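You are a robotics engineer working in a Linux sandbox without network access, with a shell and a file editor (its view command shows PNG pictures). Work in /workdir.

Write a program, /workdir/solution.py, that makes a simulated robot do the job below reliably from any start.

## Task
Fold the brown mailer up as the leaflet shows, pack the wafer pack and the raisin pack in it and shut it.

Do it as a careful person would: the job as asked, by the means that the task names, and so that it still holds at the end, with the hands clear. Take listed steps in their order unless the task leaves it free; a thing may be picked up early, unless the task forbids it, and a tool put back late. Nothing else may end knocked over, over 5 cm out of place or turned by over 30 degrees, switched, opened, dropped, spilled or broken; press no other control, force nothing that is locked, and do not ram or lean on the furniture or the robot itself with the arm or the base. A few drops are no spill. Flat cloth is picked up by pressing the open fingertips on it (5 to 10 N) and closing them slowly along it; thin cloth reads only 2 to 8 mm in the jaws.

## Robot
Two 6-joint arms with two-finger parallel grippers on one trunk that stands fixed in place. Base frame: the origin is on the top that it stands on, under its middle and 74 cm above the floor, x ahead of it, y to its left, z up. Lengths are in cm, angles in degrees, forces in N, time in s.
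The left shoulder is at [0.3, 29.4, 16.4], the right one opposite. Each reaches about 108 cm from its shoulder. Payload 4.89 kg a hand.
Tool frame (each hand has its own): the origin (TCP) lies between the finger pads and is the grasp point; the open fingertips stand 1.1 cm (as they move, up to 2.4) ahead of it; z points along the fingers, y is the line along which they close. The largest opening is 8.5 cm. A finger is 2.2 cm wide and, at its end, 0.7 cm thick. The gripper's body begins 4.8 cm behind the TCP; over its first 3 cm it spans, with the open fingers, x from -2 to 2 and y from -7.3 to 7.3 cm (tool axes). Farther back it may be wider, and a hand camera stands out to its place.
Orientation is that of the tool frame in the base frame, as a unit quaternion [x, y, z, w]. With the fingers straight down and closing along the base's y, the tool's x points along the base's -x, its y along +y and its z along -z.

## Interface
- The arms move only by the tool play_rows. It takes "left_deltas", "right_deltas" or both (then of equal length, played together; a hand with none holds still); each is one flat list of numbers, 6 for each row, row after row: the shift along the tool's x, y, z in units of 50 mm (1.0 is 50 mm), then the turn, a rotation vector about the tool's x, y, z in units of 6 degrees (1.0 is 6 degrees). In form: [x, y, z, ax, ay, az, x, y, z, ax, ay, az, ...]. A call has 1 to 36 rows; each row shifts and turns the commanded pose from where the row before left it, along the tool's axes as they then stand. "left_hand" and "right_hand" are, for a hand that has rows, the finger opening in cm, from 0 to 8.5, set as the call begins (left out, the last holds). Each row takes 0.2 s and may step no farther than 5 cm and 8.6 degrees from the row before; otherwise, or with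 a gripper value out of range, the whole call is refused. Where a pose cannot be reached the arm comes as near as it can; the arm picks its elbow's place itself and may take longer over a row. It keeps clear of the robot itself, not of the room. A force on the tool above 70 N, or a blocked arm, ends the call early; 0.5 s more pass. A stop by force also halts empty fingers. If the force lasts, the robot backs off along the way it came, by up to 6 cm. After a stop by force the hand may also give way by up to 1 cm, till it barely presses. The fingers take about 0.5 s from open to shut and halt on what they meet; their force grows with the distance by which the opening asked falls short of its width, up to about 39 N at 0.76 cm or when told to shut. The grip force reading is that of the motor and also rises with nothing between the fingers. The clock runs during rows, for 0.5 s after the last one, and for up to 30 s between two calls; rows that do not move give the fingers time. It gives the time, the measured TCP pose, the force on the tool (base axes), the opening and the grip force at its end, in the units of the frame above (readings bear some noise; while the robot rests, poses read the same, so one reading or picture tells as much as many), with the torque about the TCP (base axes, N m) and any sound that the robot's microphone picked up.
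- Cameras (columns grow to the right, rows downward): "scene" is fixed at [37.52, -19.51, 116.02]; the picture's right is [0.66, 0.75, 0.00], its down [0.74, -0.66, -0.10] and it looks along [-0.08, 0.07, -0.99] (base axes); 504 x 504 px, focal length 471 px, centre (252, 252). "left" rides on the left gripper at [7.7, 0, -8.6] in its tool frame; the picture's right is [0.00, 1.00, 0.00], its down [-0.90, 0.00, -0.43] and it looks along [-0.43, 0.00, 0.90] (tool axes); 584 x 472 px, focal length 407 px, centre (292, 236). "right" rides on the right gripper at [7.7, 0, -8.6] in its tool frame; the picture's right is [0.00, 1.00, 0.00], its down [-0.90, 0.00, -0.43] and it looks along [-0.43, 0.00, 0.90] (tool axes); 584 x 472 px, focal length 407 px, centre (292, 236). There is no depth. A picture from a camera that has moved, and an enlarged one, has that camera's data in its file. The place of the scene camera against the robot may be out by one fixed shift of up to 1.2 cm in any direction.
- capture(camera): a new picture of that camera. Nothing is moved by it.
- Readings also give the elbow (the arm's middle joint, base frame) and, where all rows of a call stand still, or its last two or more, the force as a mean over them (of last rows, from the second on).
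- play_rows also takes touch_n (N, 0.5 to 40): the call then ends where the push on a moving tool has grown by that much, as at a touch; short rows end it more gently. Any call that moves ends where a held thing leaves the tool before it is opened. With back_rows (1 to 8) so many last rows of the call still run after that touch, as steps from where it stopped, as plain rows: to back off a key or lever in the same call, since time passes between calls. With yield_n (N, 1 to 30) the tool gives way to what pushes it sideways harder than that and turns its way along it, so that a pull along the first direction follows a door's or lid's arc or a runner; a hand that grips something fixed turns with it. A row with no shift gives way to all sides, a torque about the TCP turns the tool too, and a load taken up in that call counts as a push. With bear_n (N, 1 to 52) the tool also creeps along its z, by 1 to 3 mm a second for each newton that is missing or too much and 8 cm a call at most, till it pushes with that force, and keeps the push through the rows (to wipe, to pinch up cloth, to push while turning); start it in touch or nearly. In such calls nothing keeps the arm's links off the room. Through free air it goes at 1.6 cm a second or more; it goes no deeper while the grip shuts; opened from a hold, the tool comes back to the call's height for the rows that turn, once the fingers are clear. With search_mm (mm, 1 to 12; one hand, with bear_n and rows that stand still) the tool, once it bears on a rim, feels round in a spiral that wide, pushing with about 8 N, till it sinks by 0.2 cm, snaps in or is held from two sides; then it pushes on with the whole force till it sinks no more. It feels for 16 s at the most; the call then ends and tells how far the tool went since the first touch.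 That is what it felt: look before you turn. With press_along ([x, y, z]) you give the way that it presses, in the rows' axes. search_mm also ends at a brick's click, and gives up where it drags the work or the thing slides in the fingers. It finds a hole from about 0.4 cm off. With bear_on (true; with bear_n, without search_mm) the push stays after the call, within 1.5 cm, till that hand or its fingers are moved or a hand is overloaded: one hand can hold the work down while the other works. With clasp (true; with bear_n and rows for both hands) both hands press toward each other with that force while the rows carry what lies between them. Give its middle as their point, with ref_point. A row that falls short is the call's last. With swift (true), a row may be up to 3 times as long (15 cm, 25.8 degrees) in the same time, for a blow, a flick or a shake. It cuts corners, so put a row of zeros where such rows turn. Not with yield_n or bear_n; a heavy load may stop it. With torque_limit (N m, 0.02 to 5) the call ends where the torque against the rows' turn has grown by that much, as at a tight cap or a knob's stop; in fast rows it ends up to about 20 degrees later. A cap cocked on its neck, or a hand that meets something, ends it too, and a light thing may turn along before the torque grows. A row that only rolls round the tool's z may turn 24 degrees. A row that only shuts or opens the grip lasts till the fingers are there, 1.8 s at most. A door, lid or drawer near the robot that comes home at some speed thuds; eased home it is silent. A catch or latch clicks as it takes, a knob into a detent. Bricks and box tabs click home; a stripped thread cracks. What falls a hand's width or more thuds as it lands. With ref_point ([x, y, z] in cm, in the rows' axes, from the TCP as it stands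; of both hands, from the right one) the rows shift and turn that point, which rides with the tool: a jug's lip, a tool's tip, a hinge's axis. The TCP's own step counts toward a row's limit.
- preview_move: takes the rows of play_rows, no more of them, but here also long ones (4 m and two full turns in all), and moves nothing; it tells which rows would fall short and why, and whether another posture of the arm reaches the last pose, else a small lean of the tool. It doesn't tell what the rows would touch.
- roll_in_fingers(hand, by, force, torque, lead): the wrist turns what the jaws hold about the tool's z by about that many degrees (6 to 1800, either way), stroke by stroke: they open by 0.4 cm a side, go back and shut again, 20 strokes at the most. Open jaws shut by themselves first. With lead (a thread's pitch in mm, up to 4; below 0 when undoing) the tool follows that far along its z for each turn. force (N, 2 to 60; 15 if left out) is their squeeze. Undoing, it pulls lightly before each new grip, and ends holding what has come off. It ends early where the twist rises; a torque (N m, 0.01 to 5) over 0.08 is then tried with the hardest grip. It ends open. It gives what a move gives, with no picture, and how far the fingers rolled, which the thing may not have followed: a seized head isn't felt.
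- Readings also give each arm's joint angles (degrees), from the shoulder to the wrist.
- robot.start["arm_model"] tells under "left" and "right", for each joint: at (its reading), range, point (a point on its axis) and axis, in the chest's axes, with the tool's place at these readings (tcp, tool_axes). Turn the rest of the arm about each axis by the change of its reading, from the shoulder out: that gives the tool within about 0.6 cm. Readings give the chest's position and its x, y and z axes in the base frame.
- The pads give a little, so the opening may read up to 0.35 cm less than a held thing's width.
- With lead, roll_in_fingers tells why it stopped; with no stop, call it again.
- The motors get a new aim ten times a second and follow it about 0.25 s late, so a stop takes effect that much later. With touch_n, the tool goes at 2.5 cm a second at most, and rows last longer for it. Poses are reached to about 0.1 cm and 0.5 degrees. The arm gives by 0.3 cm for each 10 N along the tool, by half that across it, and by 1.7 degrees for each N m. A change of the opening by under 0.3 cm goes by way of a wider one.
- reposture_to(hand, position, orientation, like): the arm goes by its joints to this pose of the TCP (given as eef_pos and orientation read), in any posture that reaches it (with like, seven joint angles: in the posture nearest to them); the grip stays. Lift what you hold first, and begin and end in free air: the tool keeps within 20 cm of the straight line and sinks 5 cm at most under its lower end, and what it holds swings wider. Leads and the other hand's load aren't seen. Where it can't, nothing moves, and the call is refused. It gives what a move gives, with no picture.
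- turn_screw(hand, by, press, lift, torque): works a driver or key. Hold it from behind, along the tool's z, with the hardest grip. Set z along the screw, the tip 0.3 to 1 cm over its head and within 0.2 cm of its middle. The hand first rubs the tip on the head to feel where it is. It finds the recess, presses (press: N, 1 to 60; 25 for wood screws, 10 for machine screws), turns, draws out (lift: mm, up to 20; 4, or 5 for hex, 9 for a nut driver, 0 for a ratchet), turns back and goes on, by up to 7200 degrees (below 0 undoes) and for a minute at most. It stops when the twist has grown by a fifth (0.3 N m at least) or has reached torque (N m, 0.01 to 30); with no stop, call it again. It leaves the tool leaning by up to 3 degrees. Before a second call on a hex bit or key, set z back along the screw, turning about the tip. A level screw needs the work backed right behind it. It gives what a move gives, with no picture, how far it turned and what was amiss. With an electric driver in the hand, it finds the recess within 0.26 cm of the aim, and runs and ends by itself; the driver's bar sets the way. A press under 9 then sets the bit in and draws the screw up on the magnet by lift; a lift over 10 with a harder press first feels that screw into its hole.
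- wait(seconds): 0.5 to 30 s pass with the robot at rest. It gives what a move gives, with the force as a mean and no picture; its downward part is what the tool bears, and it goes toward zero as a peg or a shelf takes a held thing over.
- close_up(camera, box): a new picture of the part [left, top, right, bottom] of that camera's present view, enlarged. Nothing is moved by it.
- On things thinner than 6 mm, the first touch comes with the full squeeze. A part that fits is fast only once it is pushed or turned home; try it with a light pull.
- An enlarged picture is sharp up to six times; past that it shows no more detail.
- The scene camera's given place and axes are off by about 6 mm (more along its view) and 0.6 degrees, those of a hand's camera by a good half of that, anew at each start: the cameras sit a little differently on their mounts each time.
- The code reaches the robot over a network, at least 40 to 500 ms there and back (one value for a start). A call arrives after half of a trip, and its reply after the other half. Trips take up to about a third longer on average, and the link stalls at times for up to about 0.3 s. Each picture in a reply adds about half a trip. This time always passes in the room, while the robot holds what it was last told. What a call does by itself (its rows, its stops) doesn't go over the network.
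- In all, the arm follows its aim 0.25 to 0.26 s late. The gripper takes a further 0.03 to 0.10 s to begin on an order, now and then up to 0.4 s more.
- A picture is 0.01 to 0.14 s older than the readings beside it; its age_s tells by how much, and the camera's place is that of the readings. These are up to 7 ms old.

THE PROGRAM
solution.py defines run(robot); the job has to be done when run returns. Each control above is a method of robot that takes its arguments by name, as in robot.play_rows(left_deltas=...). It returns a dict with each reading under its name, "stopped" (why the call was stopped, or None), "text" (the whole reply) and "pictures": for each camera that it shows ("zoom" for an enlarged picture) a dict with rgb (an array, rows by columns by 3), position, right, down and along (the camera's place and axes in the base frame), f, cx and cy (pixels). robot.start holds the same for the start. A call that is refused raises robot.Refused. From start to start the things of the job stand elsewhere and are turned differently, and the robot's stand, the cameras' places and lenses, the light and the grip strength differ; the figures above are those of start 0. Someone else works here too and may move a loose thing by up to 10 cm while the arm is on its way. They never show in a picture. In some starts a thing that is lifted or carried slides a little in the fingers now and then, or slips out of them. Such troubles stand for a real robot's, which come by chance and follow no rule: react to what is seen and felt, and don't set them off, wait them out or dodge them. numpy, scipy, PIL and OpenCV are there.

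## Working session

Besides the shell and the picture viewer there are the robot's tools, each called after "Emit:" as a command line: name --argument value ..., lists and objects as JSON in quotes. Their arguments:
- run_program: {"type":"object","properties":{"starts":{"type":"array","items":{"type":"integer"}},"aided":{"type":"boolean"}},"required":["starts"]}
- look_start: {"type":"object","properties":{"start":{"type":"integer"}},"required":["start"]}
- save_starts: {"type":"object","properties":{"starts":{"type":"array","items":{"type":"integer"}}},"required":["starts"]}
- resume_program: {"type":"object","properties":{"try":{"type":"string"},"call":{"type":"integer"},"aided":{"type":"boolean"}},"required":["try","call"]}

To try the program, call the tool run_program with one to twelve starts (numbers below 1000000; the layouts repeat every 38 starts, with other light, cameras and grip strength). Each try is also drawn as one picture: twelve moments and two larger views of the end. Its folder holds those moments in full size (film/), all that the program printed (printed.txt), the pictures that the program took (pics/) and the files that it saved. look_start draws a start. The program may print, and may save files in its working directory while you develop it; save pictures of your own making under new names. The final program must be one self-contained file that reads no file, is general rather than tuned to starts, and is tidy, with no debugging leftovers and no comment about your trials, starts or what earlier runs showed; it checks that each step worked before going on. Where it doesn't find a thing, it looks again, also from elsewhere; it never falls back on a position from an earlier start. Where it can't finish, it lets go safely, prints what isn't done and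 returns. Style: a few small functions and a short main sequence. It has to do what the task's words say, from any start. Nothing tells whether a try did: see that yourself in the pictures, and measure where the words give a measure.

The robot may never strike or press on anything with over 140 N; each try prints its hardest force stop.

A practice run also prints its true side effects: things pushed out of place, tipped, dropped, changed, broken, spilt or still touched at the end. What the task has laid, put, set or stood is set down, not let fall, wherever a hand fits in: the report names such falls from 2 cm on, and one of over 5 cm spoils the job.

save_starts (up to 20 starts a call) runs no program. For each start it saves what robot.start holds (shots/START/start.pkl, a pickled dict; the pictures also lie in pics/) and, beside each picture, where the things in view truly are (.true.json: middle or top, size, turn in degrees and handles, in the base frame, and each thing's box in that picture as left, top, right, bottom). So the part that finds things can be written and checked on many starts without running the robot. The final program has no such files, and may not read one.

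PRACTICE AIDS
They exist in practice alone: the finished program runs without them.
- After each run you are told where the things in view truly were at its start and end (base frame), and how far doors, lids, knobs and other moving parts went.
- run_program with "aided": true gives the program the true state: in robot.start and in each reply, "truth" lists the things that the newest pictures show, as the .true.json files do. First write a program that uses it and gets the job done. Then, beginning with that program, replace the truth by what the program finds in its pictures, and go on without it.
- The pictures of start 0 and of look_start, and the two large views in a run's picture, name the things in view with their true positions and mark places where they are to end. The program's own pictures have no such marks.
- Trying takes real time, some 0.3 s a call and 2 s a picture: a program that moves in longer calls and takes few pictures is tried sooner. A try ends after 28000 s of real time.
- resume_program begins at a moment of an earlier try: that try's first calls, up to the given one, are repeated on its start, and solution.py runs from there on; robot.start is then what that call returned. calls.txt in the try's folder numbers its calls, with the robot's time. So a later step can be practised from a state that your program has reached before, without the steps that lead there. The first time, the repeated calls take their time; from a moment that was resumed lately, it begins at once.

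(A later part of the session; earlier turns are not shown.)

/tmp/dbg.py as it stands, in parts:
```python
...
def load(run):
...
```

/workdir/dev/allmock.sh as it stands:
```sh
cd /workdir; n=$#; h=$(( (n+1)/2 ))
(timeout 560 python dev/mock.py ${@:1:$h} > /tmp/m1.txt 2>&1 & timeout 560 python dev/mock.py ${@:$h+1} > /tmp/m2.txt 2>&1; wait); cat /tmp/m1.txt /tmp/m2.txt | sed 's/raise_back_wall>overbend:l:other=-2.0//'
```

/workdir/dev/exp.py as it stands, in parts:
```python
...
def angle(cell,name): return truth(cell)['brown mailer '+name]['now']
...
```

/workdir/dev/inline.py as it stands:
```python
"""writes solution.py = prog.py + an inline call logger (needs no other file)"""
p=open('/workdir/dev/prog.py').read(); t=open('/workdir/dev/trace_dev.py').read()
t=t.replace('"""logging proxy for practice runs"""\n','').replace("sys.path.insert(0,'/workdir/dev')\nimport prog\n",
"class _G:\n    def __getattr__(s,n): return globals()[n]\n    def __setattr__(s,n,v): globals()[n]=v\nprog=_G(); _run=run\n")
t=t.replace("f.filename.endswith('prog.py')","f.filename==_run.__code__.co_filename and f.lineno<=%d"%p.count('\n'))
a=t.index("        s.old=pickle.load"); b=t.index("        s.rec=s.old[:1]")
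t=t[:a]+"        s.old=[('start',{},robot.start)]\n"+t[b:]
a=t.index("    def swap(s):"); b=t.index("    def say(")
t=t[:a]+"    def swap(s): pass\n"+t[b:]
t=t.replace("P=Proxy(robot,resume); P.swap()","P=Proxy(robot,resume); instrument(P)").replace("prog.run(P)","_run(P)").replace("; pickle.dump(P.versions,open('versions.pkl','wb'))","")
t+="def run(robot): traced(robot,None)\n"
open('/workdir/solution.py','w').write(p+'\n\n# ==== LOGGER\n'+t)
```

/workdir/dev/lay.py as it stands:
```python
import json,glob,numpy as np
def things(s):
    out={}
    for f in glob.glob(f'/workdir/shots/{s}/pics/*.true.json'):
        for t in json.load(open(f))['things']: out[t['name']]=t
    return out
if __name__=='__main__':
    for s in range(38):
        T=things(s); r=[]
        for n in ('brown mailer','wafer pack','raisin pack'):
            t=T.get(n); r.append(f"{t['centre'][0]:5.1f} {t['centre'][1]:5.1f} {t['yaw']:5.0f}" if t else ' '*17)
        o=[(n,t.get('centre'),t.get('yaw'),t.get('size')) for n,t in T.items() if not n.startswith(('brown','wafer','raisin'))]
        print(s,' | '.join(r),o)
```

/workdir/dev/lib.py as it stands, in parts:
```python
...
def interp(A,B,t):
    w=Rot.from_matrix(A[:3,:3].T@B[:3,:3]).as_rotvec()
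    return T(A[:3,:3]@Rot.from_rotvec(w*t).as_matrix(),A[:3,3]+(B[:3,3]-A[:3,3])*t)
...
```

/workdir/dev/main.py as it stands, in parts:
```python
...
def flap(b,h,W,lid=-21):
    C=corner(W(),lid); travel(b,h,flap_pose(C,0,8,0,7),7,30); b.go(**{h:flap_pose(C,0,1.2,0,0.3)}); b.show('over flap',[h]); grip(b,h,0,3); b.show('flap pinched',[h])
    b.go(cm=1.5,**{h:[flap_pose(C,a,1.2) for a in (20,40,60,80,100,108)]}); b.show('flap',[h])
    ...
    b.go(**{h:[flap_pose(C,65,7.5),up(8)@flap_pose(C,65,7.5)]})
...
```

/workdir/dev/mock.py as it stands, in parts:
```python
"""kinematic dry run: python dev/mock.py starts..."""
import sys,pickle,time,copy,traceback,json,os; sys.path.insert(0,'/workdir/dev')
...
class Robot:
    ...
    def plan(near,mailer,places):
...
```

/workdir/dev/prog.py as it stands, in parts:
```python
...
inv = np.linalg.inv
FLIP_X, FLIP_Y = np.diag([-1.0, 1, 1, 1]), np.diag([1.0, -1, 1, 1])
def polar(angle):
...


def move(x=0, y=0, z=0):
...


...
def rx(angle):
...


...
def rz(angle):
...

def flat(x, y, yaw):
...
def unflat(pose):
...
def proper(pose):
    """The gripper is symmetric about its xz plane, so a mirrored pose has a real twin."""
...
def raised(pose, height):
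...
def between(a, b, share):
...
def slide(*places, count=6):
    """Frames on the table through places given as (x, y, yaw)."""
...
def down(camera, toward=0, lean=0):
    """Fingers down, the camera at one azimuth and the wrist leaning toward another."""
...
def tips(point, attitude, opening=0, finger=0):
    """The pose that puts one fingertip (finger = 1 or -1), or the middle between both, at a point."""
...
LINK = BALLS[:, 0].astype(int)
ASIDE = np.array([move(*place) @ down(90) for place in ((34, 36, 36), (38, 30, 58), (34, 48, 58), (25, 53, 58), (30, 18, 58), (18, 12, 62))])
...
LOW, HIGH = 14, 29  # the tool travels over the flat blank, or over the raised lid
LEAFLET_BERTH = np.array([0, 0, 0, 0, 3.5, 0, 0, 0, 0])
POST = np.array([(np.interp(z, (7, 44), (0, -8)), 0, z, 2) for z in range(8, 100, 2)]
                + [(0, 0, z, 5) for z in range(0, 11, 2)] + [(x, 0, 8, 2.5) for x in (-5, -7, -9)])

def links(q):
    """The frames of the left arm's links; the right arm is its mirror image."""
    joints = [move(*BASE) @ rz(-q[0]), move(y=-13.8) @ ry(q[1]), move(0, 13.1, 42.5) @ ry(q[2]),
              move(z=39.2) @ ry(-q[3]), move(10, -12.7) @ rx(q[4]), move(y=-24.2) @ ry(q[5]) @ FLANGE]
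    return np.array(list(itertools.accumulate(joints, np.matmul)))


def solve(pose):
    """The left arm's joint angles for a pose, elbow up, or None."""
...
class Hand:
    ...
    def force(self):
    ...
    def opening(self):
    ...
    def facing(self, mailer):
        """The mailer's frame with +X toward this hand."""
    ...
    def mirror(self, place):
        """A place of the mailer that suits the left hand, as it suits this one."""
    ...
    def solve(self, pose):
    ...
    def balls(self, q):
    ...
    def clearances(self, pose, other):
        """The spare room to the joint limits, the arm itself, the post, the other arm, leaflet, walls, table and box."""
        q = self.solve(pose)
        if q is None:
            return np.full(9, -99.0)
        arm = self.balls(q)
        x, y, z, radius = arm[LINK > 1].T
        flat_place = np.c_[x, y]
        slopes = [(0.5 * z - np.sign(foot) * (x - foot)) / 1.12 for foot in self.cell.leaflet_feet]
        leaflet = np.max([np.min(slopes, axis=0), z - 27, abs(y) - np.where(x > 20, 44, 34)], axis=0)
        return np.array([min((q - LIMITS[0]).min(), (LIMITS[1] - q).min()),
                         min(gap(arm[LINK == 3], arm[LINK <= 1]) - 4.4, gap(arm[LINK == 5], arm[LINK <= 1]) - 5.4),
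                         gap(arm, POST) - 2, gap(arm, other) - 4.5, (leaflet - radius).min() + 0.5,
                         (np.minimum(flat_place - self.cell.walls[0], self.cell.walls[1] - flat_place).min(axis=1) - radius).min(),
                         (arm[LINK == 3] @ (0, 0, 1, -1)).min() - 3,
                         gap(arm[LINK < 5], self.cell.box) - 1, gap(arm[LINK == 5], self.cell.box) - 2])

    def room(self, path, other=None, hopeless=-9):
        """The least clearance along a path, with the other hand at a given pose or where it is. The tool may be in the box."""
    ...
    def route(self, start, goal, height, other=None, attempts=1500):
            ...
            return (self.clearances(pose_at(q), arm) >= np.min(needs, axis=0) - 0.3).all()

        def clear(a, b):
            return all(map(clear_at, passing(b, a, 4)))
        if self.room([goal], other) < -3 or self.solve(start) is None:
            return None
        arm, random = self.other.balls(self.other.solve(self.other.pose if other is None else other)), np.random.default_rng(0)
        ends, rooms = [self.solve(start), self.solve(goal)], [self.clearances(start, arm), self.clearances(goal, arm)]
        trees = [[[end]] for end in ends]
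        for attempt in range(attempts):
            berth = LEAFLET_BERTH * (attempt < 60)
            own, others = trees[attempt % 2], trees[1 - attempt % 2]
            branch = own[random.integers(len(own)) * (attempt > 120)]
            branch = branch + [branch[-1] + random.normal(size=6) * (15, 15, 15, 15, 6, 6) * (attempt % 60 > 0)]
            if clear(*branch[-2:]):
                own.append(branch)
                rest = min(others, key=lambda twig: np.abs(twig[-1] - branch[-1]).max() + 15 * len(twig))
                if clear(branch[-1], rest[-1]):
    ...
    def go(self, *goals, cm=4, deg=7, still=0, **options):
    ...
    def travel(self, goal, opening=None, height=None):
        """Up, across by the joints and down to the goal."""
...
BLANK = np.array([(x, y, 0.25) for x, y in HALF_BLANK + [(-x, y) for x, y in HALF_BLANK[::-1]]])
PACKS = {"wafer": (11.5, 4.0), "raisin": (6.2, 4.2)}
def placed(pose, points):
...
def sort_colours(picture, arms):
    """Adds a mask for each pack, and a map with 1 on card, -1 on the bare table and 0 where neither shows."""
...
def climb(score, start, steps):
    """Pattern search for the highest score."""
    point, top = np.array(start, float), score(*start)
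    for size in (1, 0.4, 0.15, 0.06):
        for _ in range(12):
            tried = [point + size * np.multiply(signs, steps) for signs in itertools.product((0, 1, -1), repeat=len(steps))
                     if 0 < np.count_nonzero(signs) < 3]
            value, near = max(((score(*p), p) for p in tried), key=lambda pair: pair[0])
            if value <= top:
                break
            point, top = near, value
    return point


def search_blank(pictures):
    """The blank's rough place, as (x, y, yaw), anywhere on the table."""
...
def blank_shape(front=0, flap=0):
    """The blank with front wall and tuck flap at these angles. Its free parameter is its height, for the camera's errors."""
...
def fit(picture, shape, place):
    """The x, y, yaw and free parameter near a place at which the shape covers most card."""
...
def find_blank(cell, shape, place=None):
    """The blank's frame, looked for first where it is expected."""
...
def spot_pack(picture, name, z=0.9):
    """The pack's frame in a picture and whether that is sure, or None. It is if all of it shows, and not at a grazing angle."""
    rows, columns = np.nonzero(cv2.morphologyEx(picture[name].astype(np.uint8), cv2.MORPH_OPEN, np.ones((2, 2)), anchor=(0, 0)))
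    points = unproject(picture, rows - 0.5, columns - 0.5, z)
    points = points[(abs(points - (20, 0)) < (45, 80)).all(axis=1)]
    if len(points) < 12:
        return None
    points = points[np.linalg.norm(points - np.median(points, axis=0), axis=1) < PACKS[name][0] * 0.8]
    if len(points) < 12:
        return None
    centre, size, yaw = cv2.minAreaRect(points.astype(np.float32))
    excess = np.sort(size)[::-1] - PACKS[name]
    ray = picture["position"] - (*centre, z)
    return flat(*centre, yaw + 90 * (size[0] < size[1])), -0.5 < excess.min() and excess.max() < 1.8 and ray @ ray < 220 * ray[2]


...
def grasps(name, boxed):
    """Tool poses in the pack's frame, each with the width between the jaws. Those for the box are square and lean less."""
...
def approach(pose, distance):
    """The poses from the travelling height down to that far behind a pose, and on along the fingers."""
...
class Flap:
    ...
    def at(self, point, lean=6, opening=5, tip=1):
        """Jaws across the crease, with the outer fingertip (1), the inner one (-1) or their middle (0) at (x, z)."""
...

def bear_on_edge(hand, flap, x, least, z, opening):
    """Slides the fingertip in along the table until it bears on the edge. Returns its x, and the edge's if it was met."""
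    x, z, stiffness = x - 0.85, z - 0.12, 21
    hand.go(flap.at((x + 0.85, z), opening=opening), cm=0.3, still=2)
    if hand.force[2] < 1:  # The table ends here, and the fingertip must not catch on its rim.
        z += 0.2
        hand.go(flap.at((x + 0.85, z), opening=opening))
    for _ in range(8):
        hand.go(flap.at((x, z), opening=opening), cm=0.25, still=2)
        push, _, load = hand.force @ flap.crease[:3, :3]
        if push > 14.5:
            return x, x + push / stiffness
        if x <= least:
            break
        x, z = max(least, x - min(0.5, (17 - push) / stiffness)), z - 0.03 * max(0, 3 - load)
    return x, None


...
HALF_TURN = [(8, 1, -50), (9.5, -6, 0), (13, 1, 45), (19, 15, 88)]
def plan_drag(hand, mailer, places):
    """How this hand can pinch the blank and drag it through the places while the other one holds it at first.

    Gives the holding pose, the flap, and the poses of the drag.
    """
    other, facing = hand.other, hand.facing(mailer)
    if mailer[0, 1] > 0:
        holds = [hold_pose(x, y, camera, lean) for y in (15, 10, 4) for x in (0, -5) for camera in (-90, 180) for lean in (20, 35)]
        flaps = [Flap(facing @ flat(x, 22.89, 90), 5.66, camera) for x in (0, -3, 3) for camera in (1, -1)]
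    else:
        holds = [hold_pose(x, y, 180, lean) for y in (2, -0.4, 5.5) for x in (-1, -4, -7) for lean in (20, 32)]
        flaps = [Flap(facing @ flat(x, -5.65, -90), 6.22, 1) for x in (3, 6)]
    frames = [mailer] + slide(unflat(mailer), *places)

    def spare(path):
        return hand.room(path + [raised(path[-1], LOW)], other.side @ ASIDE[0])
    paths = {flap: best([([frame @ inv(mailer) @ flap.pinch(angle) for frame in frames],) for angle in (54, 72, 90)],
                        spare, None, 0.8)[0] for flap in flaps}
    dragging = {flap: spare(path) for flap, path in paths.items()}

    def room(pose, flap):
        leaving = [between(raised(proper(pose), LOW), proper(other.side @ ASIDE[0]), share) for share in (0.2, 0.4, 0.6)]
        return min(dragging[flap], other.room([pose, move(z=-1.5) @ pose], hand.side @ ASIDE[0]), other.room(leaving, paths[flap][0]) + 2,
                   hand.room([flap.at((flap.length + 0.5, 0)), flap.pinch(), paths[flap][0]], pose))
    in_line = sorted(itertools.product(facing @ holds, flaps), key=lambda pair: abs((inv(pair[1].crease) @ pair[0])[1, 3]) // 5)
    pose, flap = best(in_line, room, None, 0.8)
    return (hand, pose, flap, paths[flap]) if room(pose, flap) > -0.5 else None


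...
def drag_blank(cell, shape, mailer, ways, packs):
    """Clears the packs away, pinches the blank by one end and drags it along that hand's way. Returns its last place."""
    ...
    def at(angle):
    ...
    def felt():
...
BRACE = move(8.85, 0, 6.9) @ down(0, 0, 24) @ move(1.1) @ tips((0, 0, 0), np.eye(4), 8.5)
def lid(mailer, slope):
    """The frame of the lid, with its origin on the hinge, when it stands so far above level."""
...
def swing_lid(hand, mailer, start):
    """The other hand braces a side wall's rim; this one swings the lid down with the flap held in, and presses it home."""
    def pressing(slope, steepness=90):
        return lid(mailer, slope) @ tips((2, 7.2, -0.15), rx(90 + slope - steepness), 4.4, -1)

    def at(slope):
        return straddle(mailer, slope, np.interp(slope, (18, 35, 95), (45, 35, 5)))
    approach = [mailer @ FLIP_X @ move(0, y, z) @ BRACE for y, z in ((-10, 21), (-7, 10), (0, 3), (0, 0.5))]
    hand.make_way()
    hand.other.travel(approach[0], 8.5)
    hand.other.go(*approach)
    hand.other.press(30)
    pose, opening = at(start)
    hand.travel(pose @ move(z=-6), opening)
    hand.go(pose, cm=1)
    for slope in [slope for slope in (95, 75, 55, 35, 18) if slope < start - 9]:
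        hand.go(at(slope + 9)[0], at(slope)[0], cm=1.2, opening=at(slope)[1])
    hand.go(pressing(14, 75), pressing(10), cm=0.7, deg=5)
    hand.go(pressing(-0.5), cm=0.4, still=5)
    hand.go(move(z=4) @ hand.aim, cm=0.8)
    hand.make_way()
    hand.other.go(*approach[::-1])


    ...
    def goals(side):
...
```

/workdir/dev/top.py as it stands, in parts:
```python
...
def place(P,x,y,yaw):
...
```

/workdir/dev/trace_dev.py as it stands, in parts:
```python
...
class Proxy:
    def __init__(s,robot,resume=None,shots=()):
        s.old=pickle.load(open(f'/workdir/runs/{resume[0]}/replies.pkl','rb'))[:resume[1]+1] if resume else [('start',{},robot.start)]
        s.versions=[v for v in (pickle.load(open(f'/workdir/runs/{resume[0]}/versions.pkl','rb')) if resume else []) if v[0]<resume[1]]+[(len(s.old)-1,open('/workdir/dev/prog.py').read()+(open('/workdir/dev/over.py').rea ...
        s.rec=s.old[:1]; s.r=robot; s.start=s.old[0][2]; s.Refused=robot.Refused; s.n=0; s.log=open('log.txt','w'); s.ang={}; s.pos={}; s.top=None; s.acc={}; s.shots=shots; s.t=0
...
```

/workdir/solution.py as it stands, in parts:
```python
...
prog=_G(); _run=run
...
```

```bash
cd /workdir && python - <<'E'
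p=open('dev/prog.py').read()
a=p.index('def bear_on_edge('); b=p.index('    for _ in range(8):',a)
p=p[:a]+'''def bear_on_edge(hand, flap, x, least, table, opening):
    """Slides the fingertip in along the table until it bears on the edge. Returns its x, and the edge's if it was met."""
    z, stiffness = table - 0.12, 21
    hand.go(flap.at((x, z), opening=opening), cm=0.3, still=2)
    if hand.force[2] < 1:  # The table may end here, and the fingertip must not catch on its rim.
        z += 0.08 + max(0, (flap.at((x, table), opening=opening) - hand.pose)[2, 3])
        hand.go(flap.at((x, z), opening=opening))
    x -= 0.85
'''+p[b:]
open('dev/prog.py','w').write(p)
m=open('dev/mock.py').read()
m=m.replace("def plan_drag_x","def plan_drag_x")
open('dev/mock.py','w').write(m)
E
bash dev/allmock.sh $(seq 0 37) | cut -c1-420 | sed 's/drag_blank>make_way>travel:.:other=-1.7 //; s/raise_back_wall>overbend:r:other=-2.0 hold>travel:r:lid=-1.8 hold>press:r:lid=-1.8 hold>press>bear:r:lid=-1.8 fold_ears:l:post=-0.9.*//'
```

```text
0 ok x-29..64 734s 283 calls cpu 11 DRAGl(-1,2)@6/54 rP:r15 wB:l0 rB:r8 | 
1 ok x-29..62 759s 297 calls cpu 12 DRAGl(-1,6)@3/54 wP:l15 rP:r15 wB:r15 rB:r8 | 
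2 ok x-29..65 762s 297 calls cpu 13 DRAGl(-1,6)@3/54 wP:l42 rP:r15 wB:r15 rB:r8 | 
3 ok x-28..54 816s 310 calls cpu 22 nudge DRAGl(-5,15)@-0/90 DRAGl(-1,6)@3/72 rP:l15 wB:l30 rB:r8 | 
4 ok x-27..64 733s 283 calls cpu 13 DRAGl(-1,6)@3/54 rP:r15 wB:l0 rB:r8 | 
5 ok x-27..69 748s 295 calls cpu 13 DRAGl(-1,5)@3/54 wP:r15 rP:r15 wB:r30 rB:r8 | 
6 ok x-29..64 752s 297 calls cpu 11 DRAGl(-1,-0)@6/54 wP:l15 rP:r30 wB:r15 rB:r8 | 
7 ok x-27..68 762s 297 calls cpu 10 DRAGl(-1,6)@3/54 wP:l15 rP:r15 wB:r15 rB:r8 | 
8 ok x-30..58 866s 332 calls cpu 24 wP:r15 rP:l15 nudge DRAGl(-5,15)@0/90 DRAGl(-1,6)@3/72 wB:r15 rB:r8 | 
9 ok x-29..64 753s 295 calls cpu 12 DRAGl(-1,6)@3/54 wP:r42t20 rP:r15 wB:r30 rB:r8 | 
10 ok x-29..64 754s 297 calls cpu 10 DRAGl(-1,6)@3/54 wP:l15 rP:r15 wB:r15 rB:r8 | 
11 ok x-27..64 734s 285 calls cpu 8 DRAGl(-1,6)@3/54 rP:r30 wB:l12 rB:r8 |  move_pack>deliver>carry:l:box=-0.7
12 ok x-29..64 767s 299 calls cpu 9 DRAGl(-1,2)@6/54 wP:l15 rP:r15 wB:l15 rB:r8 | 
13 ok x-27..64 754s 297 calls cpu 8 DRAGl(-1,6)@3/54 wP:l15 rP:r30 wB:r15 rB:r8 | 
14 ok x-29..68 762s 297 calls cpu 13 DRAGl(-1,-0)@6/54 wP:l30 rP:r15 wB:r15 rB:r8 | 
15 ok x-29..62 755s 295 calls cpu 9 DRAGl(-1,-0)@6/54 wP:r15 rP:r15 wB:r30 rB:r8 | 
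16 ok x-29..71 740s 291 calls cpu 12 DRAGl(-1,6)@3/54 wP:r30 rP:l55t-20 wB:r30 rB:r8 | 
17 ok x-31..60 865s 333 calls cpu 22 wP:r15 rP:l15 nudge DRAGr(-5,15)@-0/90 DRAGr(-1,6)@3/72 wB:r15 rB:r8 | hold>press>bear:l:leaf=-0.7 
18 ok x-30..57 811s 310 calls cpu 26 DRAGl(-5,15)@0/90 rP:l15 DRAGl(-1,6)@3/72 wB:l30 rH:l15 rB:l0 | drag_blank>hold>travel:r:other=-1.1 
19 ok x-27..68 761s 297 calls cpu 12 DRAGl(-1,6)@3/54 wP:l15 rP:r15 wB:r15 rB:r8 | 
20 ok x-29..71 736s 291 calls cpu 12 DRAGl(-1,6)@3/54 wP:r15 rP:l15 wB:r30 rB:r8 |  move_pack>deliver>carry:r:toollid=-0.8 put_in>move_pack>deliver:r:toollid=-1.6 move_pack>deliver>grip:r:toollid=-1.6
21 ok x-29..64 755s 295 calls cpu 11 DRAGl(-1,6)@6/54 wP:r30 rP:r15 wB:r30 rB:r8 | 
22 ok x-29..61 714s 277 calls cpu 10 DRAGr(-1,5)@3/54 rP:r15 wB:r0 rB:r8 | 
23 ok x-29..63 724s 283 calls cpu 10 DRAGl(-1,-0)@6/54 rP:r30 wB:r30 rB:r8 | 
24 ok x-27..64 766s 299 calls cpu 10 DRAGl(-1,6)@6/54 wP:l15 rP:r15 wB:r15 rB:r8 | 
25 ok x-27..67 778s 300 calls cpu 9 DRAGl(-1,6)@3/54 wP:l15 rP:r15 wB:l15 rB:r8 |  move_pack>deliver>carry:r:toollid=-0.8 put_in>move_pack>deliver:r:toollid=-1.6 move_pack>deliver>grip:r:toollid=-1.6
26 ok x-27..62 750s 295 calls cpu 10 DRAGl(-1,6)@3/54 wP:r15 rP:r15 wB:r15 rB:r8 | 
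27 ok x-30..58 820s 314 calls cpu 21 DRAGl(-5,15)@0/90 wP:r15 rP:r15 DRAGl(-1,6)@3/72 wB:l30 rB:l8 | 
28 ok x-29..64 757s 297 calls cpu 10 DRAGl(-1,6)@3/54 wP:l15 rP:r15 wB:r15 rB:r8 | 
29 ok x-27..64 758s 297 calls cpu 9 DRAGl(-1,5)@3/54 wP:l30 rP:r15 wB:r15 rB:r8 | 
30 ok x-29..62 759s 297 calls cpu 10 DRAGl(-1,2)@6/54 wP:l15 rP:r15 wB:r15 rB:r8 | 
31 ok x-27..73 766s 300 calls cpu 11 DRAGl(-1,-0)@6/54 wP:l15 rP:r15 wB:r15 rB:r8 | 
32 ok x-29..67 746s 291 calls cpu 12 DRAGl(-4,-0)@6/54 rP:l55 wH:r30 wB:r15 rB:r8 | 
33 ok x-28..57 806s 312 calls cpu 20 DRAGl(-5,15)@0/90 rP:r30 DRAGl(-1,6)@3/72 wB:l30 rH:l15 rB:l0 | 
34 ok x-29..60 746s 291 calls cpu 12 DRAGr(-1,2)@6/54 rP:l15 wH:r30t38 wB:l15 rB:r8 |  move_pack>deliver>carry:r:toollid=-0.8 put_in>move_pack>deliver:r:toollid=-1.6 move_pack>deliver>grip:r:toollid=-1.6
35 ok x-30..53 776s 298 calls cpu 16 DRAGl(-5,15)@0/90 rP:r15 DRAGl(-1,6)@3/72 wB:l30 rB:l8 | hold>press>bear:l:leaf=-0.8 
36 ok x-30..61 852s 330 calls cpu 22 wP:r30 rP:l30 nudge DRAGr(-5,15)@0/90 DRAGr(-1,6)@3/54 wB:r15 rB:r8 | 
37 ok x-34..52 810s 314 calls cpu 21 DRAGr(-5,15)@0/90 wP:l15 rP:l30 DRAGr(-1,6)@3/72 wB:l30 rB:r8 | hold>press>bear:l:leaf=-1.2 
```

```bash
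cd /workdir && python - <<'E'
p=open('dev/prog.py').read()
a=p.index('POST = np.array('); b=p.index('def links(')
p=p[:a]+'''POST = np.array([(x, 0, z, 5 if z <= 10 else 2) for z in range(0, 100, 2)  # It leans back, and gets a berth in front.
                 for x in {0, np.interp(z, (7, 44), (0, -8))}] + [(x, 0, 8, 2.5) for x in (-5, -7, -9)])


'''+p[b:]
open('dev/prog.py','w').write(p)
E
bash dev/allmock.sh $(seq 0 37) | cut -c1-420 | sed 's/drag_blank>make_way>travel:.:other=-1.7 //; s/raise_back_wall>overbend:r:other=-2.0 hold>travel:r:lid=-1.8 hold>press:r:lid=-1.8 hold>press>bear:r:lid=-1.8 fold_ears:l:post=-0.9.*//'
```

```text
0 ok x-29..61 741s 291 calls cpu 11 DRAGl(-1,2)@6/54 rP:l30 wB:r30 rH:l15 rB:r0 | 
1 ok x-29..65 738s 293 calls cpu 11 DRAGl(-1,6)@3/54 wP:r55 rP:r42 wB:r15 rB:l8 | 
2 ok x-29..65 783s 309 calls cpu 17 DRAGl(-1,6)@3/54 wP:l42 rP:r30 wB:r15 rH:l15 rB:r0 | 
3 ok x-28..52 814s 310 calls cpu 29 nudge DRAGl(-5,15)@-0/90 DRAGl(-1,6)@3/72 rP:r42 wB:l30 rB:r8 | 
4 ok x-27..62 763s 303 calls cpu 17 DRAGl(-1,6)@3/54 rP:l30 wH:r30t38 wB:r15 rH:l15 rB:r0 | 
5 ok x-27..69 764s 303 calls cpu 15 DRAGl(-1,5)@3/54 wP:r15 rP:l42 wB:r30 rH:l15 rB:r0 | 
6 ok x-29..58 772s 307 calls cpu 14 DRAGl(-1,-0)@6/54 wP:r30 rP:r30 wB:r30 rH:l15 rB:r0 | 
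7 ok x-27..68 756s 303 calls cpu 9 DRAGl(-1,6)@3/54 wP:r30 rP:l15 wB:r30 rH:l15 rB:r0 | 
8 ok x-28..55 874s 337 calls cpu 17 wP:l30 rP:l30 nudge DRAGl(-5,15)@0/90 DRAGl(-1,6)@3/72 wB:l30 rH:r15 rB:l0 | 
9 ok x-29..64 772s 307 calls cpu 16 DRAGl(-1,6)@3/54 wP:l55t38 rP:l30 wB:r30 rH:l15 rB:r0 | 
10 ok x-29..62 767s 307 calls cpu 11 DRAGl(-1,6)@3/54 wP:r30 rP:r15 wB:r30 rH:l15 rB:r0 | 
11 ok x-27..58 762s 299 calls cpu 12 DRAGl(-1,6)@3/54 rP:r30 wB:l12 rH:l15 rB:r0 |  move_pack>deliver>carry:l:box=-0.7
12 ok x-29..60 760s 303 calls cpu 14 DRAGl(-1,2)@6/54 wP:r15 rP:l42 wB:r30 rH:l15 rB:r0 | 
13 ok x-27..63 771s 307 calls cpu 13 DRAGl(-1,6)@3/54 wP:r30 rP:r30 wB:r30 rH:l15 rB:r0 | 
14 ok x-29..68 742s 291 calls cpu 13 DRAGl(-1,-0)@6/54 wP:l30 rP:l15 wB:r15 rB:l8 | 
15 ok x-29..58 734s 289 calls cpu 15 DRAGl(-1,-0)@6/54 wP:r15 rP:l42 wB:r30 rB:l8 | 
16 ok x-29..71 767s 303 calls cpu 15 DRAGl(-1,6)@3/54 wP:r30 rP:l55t-20 wB:r30 rH:l15 rB:r0 | 
17 ok x-28..52 833s 323 calls cpu 16 wP:l30 rP:r42 nudge DRAGr(-5,15)@-0/90 DRAGr(-1,6)@3/72 wB:l30 rB:r8 | hold>press>bear:l:leaf=-0.7 
18 ok x-28..52 795s 310 calls cpu 16 DRAGl(-5,15)@0/90 rP:r15 DRAGl(-1,6)@3/72 wB:l30 rH:r15 rB:l0 | drag_blank>hold>travel:r:other=-1.1 
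19 ok x-27..68 754s 303 calls cpu 14 DRAGl(-1,6)@3/54 wP:r42 rP:l15 wB:r30 rH:l15 rB:r0 | 
20 ok x-29..71 755s 303 calls cpu 17 DRAGl(-1,6)@3/54 wP:r15 rP:l15 wB:r30 rH:l15 rB:r0 | 
21 ok x-29..61 731s 289 calls cpu 15 DRAGl(-1,6)@6/54 wP:r55t-20 rP:l30 wB:r15 rB:l8 | 
22 ok x-29..58 700s 275 calls cpu 14 DRAGr(-1,5)@3/54 rP:l30 wB:r0 rB:l8 | 
23 ok x-29..63 750s 294 calls cpu 46 DRAGl(-1,-0)@6/54 rP:r30 wH:r42t20 wB:r15 rB:l8 | 
24 ok x-27..60 773s 307 calls cpu 14 DRAGl(-1,6)@6/54 wP:r42 rP:r30 wB:r30 rH:l15 rB:r0 | 
25 ok x-27..67 754s 303 calls cpu 13 DRAGl(-1,6)@3/54 wP:r30t-20 rP:l15 wB:r15 rH:l15 rB:r0 | 
26 ok x-27..61 729s 289 calls cpu 8 DRAGl(-1,6)@3/54 wP:r15 rP:l42 wB:r15 rB:l8 | 
27 ok x-30..52 827s 322 calls cpu 19 DRAGl(-5,15)@0/90 wP:l30 rP:r15 DRAGl(-1,6)@3/72 wB:l30 rH:r15 rB:l0 | 
28 ok x-29..60 762s 303 calls cpu 18 DRAGl(-1,6)@3/54 wP:r42 rP:l30 wB:r30 rH:l15 rB:r0 | 
29 ok x-27..63 768s 305 calls cpu 12 DRAGl(-1,5)@3/54 wP:l30 rP:l42 wB:r15 rH:l15 rB:r0 | 
30 ok x-29..58 732s 289 calls cpu 10 DRAGl(-1,2)@6/54 wP:r30 rP:l42 wB:r30 rB:l8 | 
31 ok x-27..73 773s 307 calls cpu 13 DRAGl(-1,-0)@6/54 wP:r15 rP:r30 wB:r30 rH:l15 rB:r0 | 
32 ok x-29..67 771s 303 calls cpu 14 DRAGl(-4,-0)@6/54 rP:l55 wH:r30 wB:r15 rH:l15 rB:r0 | 
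33 ok x-31..52 805s 310 calls cpu 17 DRAGl(-5,15)@0/90 rP:r30 DRAGl(-1,6)@3/72 wB:l30 rH:r15 rB:l0 | 
34 ok x-29..57 770s 305 calls cpu 14 DRAGr(-1,2)@6/54 rP:l15 wH:r30t38 wB:l15 rH:l15 rB:r0 | 
35 ok x-30..52 798s 310 calls cpu 14 DRAGl(-5,15)@0/90 rP:r15 DRAGl(-1,6)@3/72 wB:l30 rH:r15 rB:l0 | hold>press>bear:l:leaf=-0.8 
36 ok x-28..61 872s 339 calls cpu 22 wP:r30 rP:l30 nudge DRAGr(-5,15)@0/90 DRAGr(-1,6)@3/54 wB:l30 rH:r15 rB:l0 | 
37 ok x-31..52 828s 324 calls cpu 16 DRAGr(-5,15)@0/90 wP:l15 rP:r42 DRAGr(-1,6)@3/72 wB:l30 rH:r15 rB:l0 | hold>press>bear:l:leaf=-1.2 
```

```bash
cd /workdir && ls -la runs/100_start237; head -c 1500 runs/100_start237/calls.txt; awk 'length>125 {print FILENAME": "FNR": "length}' dev/prog.py | tr '\n' ' '
```

```text
total 10560
drwxr-xr-x   4 agent agent    4096 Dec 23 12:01 .
drwxr-xr-x 142 agent agent    4096 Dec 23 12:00 ..
-rw-r--r--   1 agent agent     491 Jan  1  1970 calls.txt
drwxr-xr-x   2 agent agent    4096 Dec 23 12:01 film
-rw-r--r--   1 agent agent 1131073 Jan  1  1970 film.png
-rw-r--r--   1 agent agent    2000 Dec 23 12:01 log.txt
drwxr-xr-x   2 agent agent    4096 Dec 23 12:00 pics
-rw-r--r--   1 agent agent     763 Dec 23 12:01 printed.txt
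-rw-r--r--   1 agent agent 9583812 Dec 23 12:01 replies.pkl
-rw-r--r--   1 agent agent   62612 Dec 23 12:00 solution.py
1 5.5 s play_rows
2 6.2 s play_rows
3 10.4 s play_rows
4 11.2 s play_rows
5 11.3 s capture
6 11.4 s capture
7 11.5 s capture
8 13.6 s play_rows
9 14.4 s play_rows
10 16.8 s play_rows
11 17.6 s play_rows
12 17.6 s capture
13 23.5 s play_rows
14 24.3 s play_rows
15 24.4 s capture
16 24.8 s capture
17 24.9 s capture
18 25.0 s capture
19 25.3 s capture
20 42.4 s play_rows
21 43.1 s play_rows
22 47.8 s play_rows
23 48.9 s play_rows
24 49.7 s play_rows
25 50.9 s play_rows
26 51.6 s play_rows
dev/prog.py: 133: 141 dev/prog.py: 245: 131 dev/prog.py: 250: 127 dev/prog.py: 280: 127 dev/prog.py: 297: 126 dev/prog.py: 353: 135 dev/prog.py: 472: 128 dev/prog.py: 523: 127 dev/prog.py: 560: 128 dev/prog.py: 561: 128 dev/prog.py: 572: 129 dev/prog.py: 599: 126 dev/prog.py: 770: 130 dev/prog.py: 786: 134 dev/prog.py: 807: 128 dev/prog.py: 821: 131 dev/prog.py: 836: 138 dev/prog.py: 838: 128 dev/prog.py: 905: 138 dev/prog.py: 979: 127 dev/prog.py: 988: 137 dev/prog.py: 1112: 126 dev/prog.py: 1125: 127 dev/prog.py: 1209: 127 
```

```bash
cd /workdir && awk 'length>120 {print FNR": "$0}' dev/prog.py
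```

```text
133: ASIDE = np.array([move(*place) @ down(90) for place in ((34, 36, 36), (38, 30, 58), (34, 48, 58), (25, 53, 58), (30, 18, 58), (18, 12, 62))])
233:         """The spare room to the joint limits, the arm itself, the post, the other arm, leaflet, walls, table and box."""
245:                          (np.minimum(flat_place - self.cell.walls[0], self.cell.walls[1] - flat_place).min(axis=1) - radius).min(),
250:         """The least clearance along a path, with the other hand at a given pose or where it is. The tool may be in the box."""
280:         arm, random = self.other.balls(self.other.solve(self.other.pose if other is None else other)), np.random.default_rng(0)
297:         """Plays one row for each pose and returns the last reply. Goes on after a jolt that stops the other, holding hand."""
353:         pose, = best(poses, lambda pose: min(self.room([pose]), self.other.room(other_path, pose)), "the arms are in each other's way")
456:             tried = [point + size * np.multiply(signs, steps) for signs in itertools.product((0, 1, -1), repeat=len(steps))
472:         shape = cv2.fillPoly(np.zeros((61, 61), np.float32), [np.round(placed(rz(yaw), BLANK)[:, :2] + 30).astype(np.int32)], 1)
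481:              for toward, lean in ((0, 0), (0, 15), (-90, 20), (90, 20), (0, 30), (-45, 35), (45, 35)) for camera in cameras]
490:     """The blank with front wall and tuck flap at these angles. Its free parameter is its height, for the camera's errors."""
515:     """The best fitting shape's index and fit from two opposite views, in which the camera's own errors cancel, or None."""
523:     scores = np.array([[match(picture, shape, *p) for picture, p in zip(pictures, pair)] for shape, pair in zip(shapes, fits)])
546:     """The box's frame, which stays as given unless it is seen to be off, and its lid's slope, which is near one of these."""
560:     """The pack's frame in a picture and whether that is sure, or None. It is if all of it shows, and not at a grazing angle."""
561:     rows, columns = np.nonzero(cv2.morphologyEx(picture[name].astype(np.uint8), cv2.MORPH_OPEN, np.ones((2, 2)), anchor=(0, 0)))
572:     return flat(*centre, yaw + 90 * (size[0] < size[1])), -0.5 < excess.min() and excess.max() < 1.8 and ray @ ray < 220 * ray[2]
593:     """Tool poses in the pack's frame, each with the width between the jaws. Those for the box are square and lean less."""
595:     sides = [(0, width), (180, width)] * (name == "wafer" or not boxed) + [(90, length), (-90, length)] * (name == "raisin")
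599:         yield tips((along, 0, 0.45 + 1.1 * abs(polar(lean)[1])), down(camera + twist, camera + twist + 180, lean), span), span
615:     for need, (grasp, span), hand in itertools.product((0.7, -0.5), grasps(name, boxed), cell.hands[::1 if y > 0 else -1]):
621:             path = start + [frame @ grasp for frame in way] + approach(move(z=-3) @ way[-1] @ grasp, 0 if boxed else 7)[::-1]
668:     """Takes the pack to one of goals(side); where no one grasp will do, it is first laid in the open. Returns the hand."""
744:     """Slides the fingertip in along the table until it bears on the edge. Returns its x, and the edge's if it was met."""
770:     """Lifts the flap by a pad pressed against its edge, gets the pad under it and takes it. Moves the crease to where it is felt.
786:         hand.play([arc(a, x + np.interp(a, (0, 10, 30, 68), (0, -0.12, -0.12, 0.22))) for a in (*range(2, 20, 3), *range(20, 69, 6))])
807: # The mailer's places, as they suit the left hand: for the walls and the first side, the second side, the wings and the packing.
821:         holds = [hold_pose(x, y, camera, lean) for y in (15, 10, 4) for x in (0, -5) for camera in (-90, 180) for lean in (20, 35)]
835:         leaving = [between(raised(proper(pose), LOW), proper(other.side @ ASIDE[0]), share) for share in (0.2, 0.4, 0.6)]
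836:         return min(dragging[flap], other.room([pose, move(z=-1.5) @ pose], hand.side @ ASIDE[0]), other.room(leaving, paths[flap][0]) + 2,
838:     in_line = sorted(itertools.product(facing @ holds, flaps), key=lambda pair: abs((inv(pair[1].crease) @ pair[0])[1, 3]) // 5)
858:     """Clears the packs away, pinches the blank by one end and drags it along that hand's way. Returns its last place."""
864:         swept = [mailer, flat(25, -6, 90), flat(25, 6, 90), *slide(unflat(mailer), *ways[plan[0] if plan else hands[0]])]
905:         place = drag_blank(cell, blank_shape(), mailer, {hand: [hand.mirror(place) for place in HALF_TURN] for hand in cell.hands}, packs)
979: BACK_EAR = [(14.7, 11.2, 1.8, 38, 25, 0), (12.9, 11.2, 1.5, 43, 25, 0), (13.0, 7.8, 1.5, 45, 9, 0), (13.3, 6.2, 1.7, 46, 8, 0),
988: CURL = [(19.5, 13, 10), (19.3, 8.3, 10), (15.2, 8.6, 10), (10.6, 9.8, 15), (7.7, 8.6, 22), (6.9, 7.3, 25), (6.6, 5.8, 15), (7.0, 4.7, 5)]
1112:         return lid(mailer, np.interp(angle, (65, 112), (112, 122))) @ move(4.5, 10.96) @ rx(angle) @ tips((0, out, 0), rx(90))
1125:     """One fingertip on the lid and one on the flap, bent past square; the tool lags behind the lid. Also gives the opening."""
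1132:     """The other hand braces a side wall's rim; this one swings the lid down with the flap held in, and presses it home."""
1209:     cell.box = np.c_[placed(mailer, np.array([(x, y, z) for x in (-5, 0, 5) for y, z in ((0, 2), (7, 10), (9, 16))])), [6] * 9]
```

```bash
cd /workdir && cp dev/prog.py /tmp/before_tidy.py && python - <<'E'
p=open('dev/prog.py').read()
def sub(a,b):
    global p
    assert p.count(a)==1,(p.count(a),a); p=p.replace(a,b)
sub('''ASIDE = np.array([move(*place) @ down(90) for place in ((34, 36, 36), (38, 30, 58), (34, 48, 58), (25, 53, 58), (30, 18, 58), (18, 12, 62))])''',
'''ASIDE = np.array([move(*place) @ down(90) for place in  # Where the left hand waits while the right one works.
                  ((34, 36, 36), (38, 30, 58), (34, 48, 58), (25, 53, 58), (30, 18, 58), (18, 12, 62))])''')
sub('''"""The spare room to the joint limits, the arm itself, the post, the other arm, leaflet, walls, table and box."""''',
'''"""The room to the joint limits, the arm itself, the post, the other arm, leaflet, walls, table and box."""''')
sub('''        flat_place = np.c_[x, y]
''','''        walls = np.minimum(np.c_[x, y] - self.cell.walls[0], self.cell.walls[1] - np.c_[x, y]).min(axis=1)
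''')
sub('''                         (np.minimum(flat_place - self.cell.walls[0], self.cell.walls[1] - flat_place).min(axis=1) - radius).min(),
                         (arm[LINK == 3] @ (0, 0, 1, -1)).min() - 3,''','''                         (walls - radius).min(), (arm[LINK == 3] @ (0, 0, 1, -1)).min() - 3,''')
sub('''"""The least clearance along a path, with the other hand at a given pose or where it is. The tool may be in the box."""''',
'''"""The least clearance along a path, with the other hand at a pose or where it is. The tool may be boxed in."""''')
sub('''        arm, random = self.other.balls(self.other.solve(self.other.pose if other is None else other)), np.random.default_rng(0)
''','''        arm = self.other.balls(self.other.solve(self.other.pose if other is None else other))
''')
sub('''        trees = [[[end]] for end in ends]
''','''        trees, random = [[[end]] for end in ends], np.random.default_rng(0)
''')
sub('''"""Plays one row for each pose and returns the last reply. Goes on after a jolt that stops the other, holding hand."""''',
'''"""Plays a row for each pose and returns the last reply. Goes on after a jolt that stops the holding hand."""''')
sub('''self.other.room(other_path, pose)), "the arms are in each other's way")''','''self.other.room(other_path, pose)),
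                     "the arms are in each other's way")''')
sub('''    for size in (1, 0.4, 0.15, 0.06):
        for _ in range(12):
            tried = [point + size * np.multiply(signs, steps) for signs in itertools.product((0, 1, -1), repeat=len(steps))
                     if 0 < np.count_nonzero(signs) < 3]
            value, near = max(((score(*p), p) for p in tried), key=lambda pair: pair[0])''',
'''    moves = np.array([signs for signs in itertools.product((0, 1, -1), repeat=len(steps))
                      if 0 < np.count_nonzero(signs) < 3]) * steps
    for size in (1, 0.4, 0.15, 0.06):
        for _ in range(12):
            value, near = max(((score(*p), p) for p in point + size * moves), key=lambda pair: pair[0])''')
sub('''        shape = cv2.fillPoly(np.zeros((61, 61), np.float32), [np.round(placed(rz(yaw), BLANK)[:, :2] + 30).astype(np.int32)], 1)
''','''        outline = np.round(placed(rz(yaw), BLANK)[:, :2] + 30).astype(np.int32)
        shape = cv2.fillPoly(np.zeros((61, 61), np.float32), [outline], 1)
''')
sub('''(-45, 35), (45, 35)) for camera in cameras]''','''(-45, 35), (45, 35))
             for camera in cameras]''')
sub('''"""The blank with front wall and tuck flap at these angles. Its free parameter is its height, for the camera's errors."""''',
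'''"""The blank with front wall and tuck flap at these angles. Its height is free, to take up a camera's errors."""''')
sub('''"""The best fitting shape's index and fit from two opposite views, in which the camera's own errors cancel, or None."""''',
'''"""The best shape's index and fit from two opposite views, in which the camera's own errors cancel, or None."""''')
sub('''for picture, p in zip(pictures, pair)] for shape, pair in zip(shapes, fits)])''','''for picture, p in zip(pictures, pair)]
                       for shape, pair in zip(shapes, fits)])''')
sub('''"""The box's frame, which stays as given unless it is seen to be off, and its lid's slope, which is near one of these."""''',
'''"""The box's frame, which stays as given unless it is seen to be off, and its lid's slope, near one of these."""''')
sub('''"""The pack's frame in a picture and whether that is sure, or None. It is if all of it shows, and not at a grazing angle."""
    rows, columns = np.nonzero(cv2.morphologyEx(picture[name].astype(np.uint8), cv2.MORPH_OPEN, np.ones((2, 2)), anchor=(0, 0)))
''','''"""The pack's frame in a picture and whether all of it shows from a steep enough angle, or None."""
    mask = cv2.morphologyEx(picture[name].astype(np.uint8), cv2.MORPH_OPEN, np.ones((2, 2)), anchor=(0, 0))
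    rows, columns = np.nonzero(mask)
''')
sub('''    excess = np.sort(size)[::-1] - PACKS[name]
    ray = picture["position"] - (*centre, z)
    return flat(*centre, yaw + 90 * (size[0] < size[1])), -0.5 < excess.min() and excess.max() < 1.8 and ray @ ray < 220 * ray[2]''',
'''    excess, ray = np.sort(size)[::-1] - PACKS[name], picture["position"] - (*centre, z)
    sure = -0.5 < excess.min() and excess.max() < 1.8 and ray @ ray < 220 * ray[2]
    return flat(*centre, yaw + 90 * (size[0] < size[1])), bool(sure)''')
sub('''"""Tool poses in the pack's frame, each with the width between the jaws. Those for the box are square and lean less."""''',
'''"""Tool poses in the pack's frame, each with the jaws' span. Those for the box are square and lean less."""''')
sub('''    sides = [(0, width), (180, width)] * (name == "wafer" or not boxed) + [(90, length), (-90, length)] * (name == "raisin")
''','''    sides = [(0, width), (180, width)] * (name == "wafer" or not boxed)
    sides += [(90, length), (-90, length)] * (name == "raisin")
''')
sub('''        yield tips((along, 0, 0.45 + 1.1 * abs(polar(lean)[1])), down(camera + twist, camera + twist + 180, lean), span), span''',
'''        attitude = down(camera + twist, camera + twist + 180, lean)
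        yield tips((along, 0, 0.45 + 1.1 * abs(polar(lean)[1])), attitude, span), span''')
sub('''    for need, (grasp, span), hand in itertools.product((0.7, -0.5), grasps(name, boxed), cell.hands[::1 if y > 0 else -1]):
''','''    hands = cell.hands[::1 if y > 0 else -1]
    for need, (grasp, span), hand in itertools.product((0.7, -0.5), grasps(name, boxed), hands):
''')
sub('''            path = start + [frame @ grasp for frame in way] + approach(move(z=-3) @ way[-1] @ grasp, 0 if boxed else 7)[::-1]
            if hand.room(path, aside, need) > need:''','''            leaving = approach(move(z=-3) @ way[-1] @ grasp, 0 if boxed else 7)[::-1]
            if hand.room(start + [frame @ grasp for frame in way] + leaving, aside, need) > need:''')
sub('''"""Takes the pack to one of goals(side); where no one grasp will do, it is first laid in the open. Returns the hand."""''',
'''"""Takes the pack to one of goals(side), by way of an open spot if no one grasp will do. Returns the hand."""''')
sub('''"""Slides the fingertip in along the table until it bears on the edge. Returns its x, and the edge's if it was met."""''',
'''"""Slides the fingertip along the table until it bears on the edge. Returns its x, and the edge's if it was met."""''')
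sub('''    """Lifts the flap by a pad pressed against its edge, gets the pad under it and takes it. Moves the crease to where it is felt.

    A flap that slips off stays partly raised, so further passes take it with wider jaws.
''','''    """Lifts the flap by a pad pressed against its edge, gets the pad under it and takes it.

    Moves the crease to where it is felt. A flap that slips off stays partly raised, so further passes open wider.
''')
sub('''(0, -0.12, -0.12, 0.22))) for a in (*range(2, 20, 3), *range(20, 69, 6))])''','''(0, -0.12, -0.12, 0.22)))
                   for a in (*range(2, 20, 3), *range(20, 69, 6))])''')
sub('''# The mailer's places, as they suit the left hand: for the walls and the first side, the second side, the wings and the packing.
# The first set is for a table with the leaflet behind the post, the second for one with the leaflet ahead of it.''',
'''# The places where the arms reach the mailer best, as they suit the left hand: for the walls and the first side,
# the second side, the wings and the packing. The first set is for a leaflet behind the post, the second for one ahead.''')
sub('''for x in (0, -5) for camera in (-90, 180) for lean in (20, 35)]''','''for x in (0, -5)
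                 for camera in (-90, 180) for lean in (20, 35)]''')
sub('''        leaving = [between(raised(proper(pose), LOW), proper(other.side @ ASIDE[0]), share) for share in (0.2, 0.4, 0.6)]
        return min(dragging[flap], other.room([pose, move(z=-1.5) @ pose], hand.side @ ASIDE[0]), other.room(leaving, paths[flap][0]) + 2,
''','''        leaving = [between(raised(proper(pose), LOW), proper(aside), share) for share in (0.2, 0.4, 0.6)]
        return min(dragging[flap], other.room([pose, move(z=-1.5) @ pose], hand.side @ ASIDE[0]),
                   other.room(leaving, paths[flap][0]) + 2,
''')
sub('''    other, facing = hand.other, hand.facing(mailer)
''','''    other, facing, aside = hand.other, hand.facing(mailer), hand.other.side @ ASIDE[0]
''')
sub('''[raised(path[-1], LOW)], other.side @ ASIDE[0])''','''[raised(path[-1], LOW)], aside)''')
sub('''flaps), key=lambda pair: abs((inv(pair[1].crease)''','''flaps),
                     key=lambda pair: abs((inv(pair[1].crease)''')
sub('''"""Clears the packs away, pinches the blank by one end and drags it along that hand's way. Returns its last place."""''',
'''"""Clears the packs away, pinches the blank by one end and drags it along that hand's way. Returns its place."""''')
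sub('''        swept = [mailer, flat(25, -6, 90), flat(25, 6, 90), *slide(unflat(mailer), *ways[plan[0] if plan else hands[0]])]
''','''        way = slide(unflat(mailer), *ways[plan[0] if plan else hands[0]])
        swept = [mailer, *way, flat(25, -6, 90), flat(25, 6, 90)]
''')
sub('''        place = drag_blank(cell, blank_shape(), mailer, {hand: [hand.mirror(place) for place in HALF_TURN] for hand in cell.hands}, packs)
        mailer = find_blank(cell, blank_shape(flap=50), place)
''','''        ways = {hand: [hand.mirror(place) for place in HALF_TURN] for hand in cell.hands}
        mailer = find_blank(cell, blank_shape(flap=50), drag_blank(cell, blank_shape(), mailer, ways, packs))
''')
sub('''BACK_EAR = [(14.7, 11.2, 1.8, 38, 25, 0), (12.9, 11.2, 1.5, 43, 25, 0), (13.0, 7.8, 1.5, 45, 9, 0), (13.3, 6.2, 1.7, 46, 8, 0),
            (13.1, 4.2, 1.9, 45, 18, -12), (12.0, 2.6, 2.1, 36, 26, -40), (10.4, 1.9, 2.2, 24, 26, -70),
            (8.8, 1.9, 2.2, 18, 25, -90), (7.3, 2.5, 2.2, 18, 23, -90), (6.4, 3.8, 2.2, 18, 22, -90)]''',
'''BACK_EAR = [(14.7, 11.2, 1.8, 38, 25, 0), (12.9, 11.2, 1.5, 43, 25, 0), (13.0, 7.8, 1.5, 45, 9, 0),
            (13.3, 6.2, 1.7, 46, 8, 0), (13.1, 4.2, 1.9, 45, 18, -12), (12.0, 2.6, 2.1, 36, 26, -40),
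            (10.4, 1.9, 2.2, 24, 26, -70), (8.8, 1.9, 2.2, 18, 25, -90), (7.3, 2.5, 2.2, 18, 23, -90),
            (6.4, 3.8, 2.2, 18, 22, -90)]''')
sub('''(10.6, 9.8, 15), (7.7, 8.6, 22)''','''(10.6, 9.8, 15),
        (7.7, 8.6, 22)''')
sub('''        return lid(mailer, np.interp(angle, (65, 112), (112, 122))) @ move(4.5, 10.96) @ rx(angle) @ tips((0, out, 0), rx(90))''',
'''        slope = np.interp(angle, (65, 112), (112, 122))
        return lid(mailer, slope) @ move(4.5, 10.96) @ rx(angle) @ tips((0, out, 0), rx(90))''')
sub('''"""One fingertip on the lid and one on the flap, bent past square; the tool lags behind the lid. Also gives the opening."""''',
'''"""The pose and opening with one fingertip on the lid and one on the flap. The tool lags behind the lid."""''')
sub('''"""The other hand braces a side wall's rim; this one swings the lid down with the flap held in, and presses it home."""''',
'''"""The other hand braces a side wall; this one swings the lid down with the flap held in, and presses it home."""''')
sub('''    cell.box = np.c_[placed(mailer, np.array([(x, y, z) for x in (-5, 0, 5) for y, z in ((0, 2), (7, 10), (9, 16))])), [6] * 9]''',
'''    centres = np.array([(x, y, z) for x in (-5, 0, 5) for y, z in ((0, 2), (7, 10), (9, 16))])
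    cell.box = np.c_[placed(mailer, centres), [6] * len(centres)]''')
sub('''    approach = [mailer @ FLIP_X @ move(0, y, z) @ BRACE''','''    bracing = [mailer @ FLIP_X @ move(0, y, z) @ BRACE''')
sub('''    hand.other.travel(approach[0], 8.5)
    hand.other.go(*approach)''','''    hand.other.travel(bracing[0], 8.5)
    hand.other.go(*bracing)''')
sub('hand.other.go(*approach[::-1])','hand.other.go(*bracing[::-1])')
open('dev/prog.py','w').write(p)
E
awk 'length>120 {print FNR": "$0}' dev/prog.py; python -m pyflakes dev/prog.py 2>&1 | head; bash dev/allmock.sh 9 3 | cut -c1-200; python - <<'E'
import sys,json,importlib.util; sys.path.insert(0,'/workdir/dev'); sys.path.insert(0,'/tmp')
import prog,before_tidy as old,numpy as np
from PIL import Image
f='/workdir/runs/100_start231/pics/014_right'
p={k:np.array(v) for k,v in json.load(open(f+'.json')).items()}; p['rgb']=np.array(Image.open(f+'.png').convert('RGB'))
for m in prog,old:
    q=m.sort_colours(p,[]); print(m.fit(q,m.blank_shape(),(11,13,-92)),m.search_blank([q]))
f='/workdir/runs/100_start231/pics/022_scene'
p={k:np.array(v) for k,v in json.load(open(f+'.json')).items()}; p['rgb']=np.array(Image.open(f+'.png').convert('RGB'))
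q=prog.sort_colours(p,[]); print([(prog.unflat(s[0]),s[1]) for s in (prog.spot_pack(q,n) for n in prog.PACKS)])
E
cp dev/prog.py dev/prog_101.py; python dev/inline.py
```

```text
python3.13: No module named pyflakes
9 ok x-29..64 772s 307 calls cpu 19 DRAGl(-1,6)@3/54 wP:l55t38 rP:l30 wB:r30 rH:l15 rB:r0 | 
3 ok x-28..52 814s 310 calls cpu 23 nudge DRAGl(-5,15)@-0/90 DRAGl(-1,6)@3/72 rP:r42 wB:l30 rB:r8 | drag_blank>make_way>travel:r:other=-1.7 raise_back_wall>overbend:r:other=-2.0 hold>travel:r:lid=-1.8
[ 12.06  13.25 -92.5    0.66] (12, 13, -92)
[ 12.06  13.25 -92.5    0.66] (12, 13, -92)
[(array([29.24922943, 40.27716446, 71.31771851]), False), (array([ 13.59695053, -26.88656616,  15.49642467]), True)]
```

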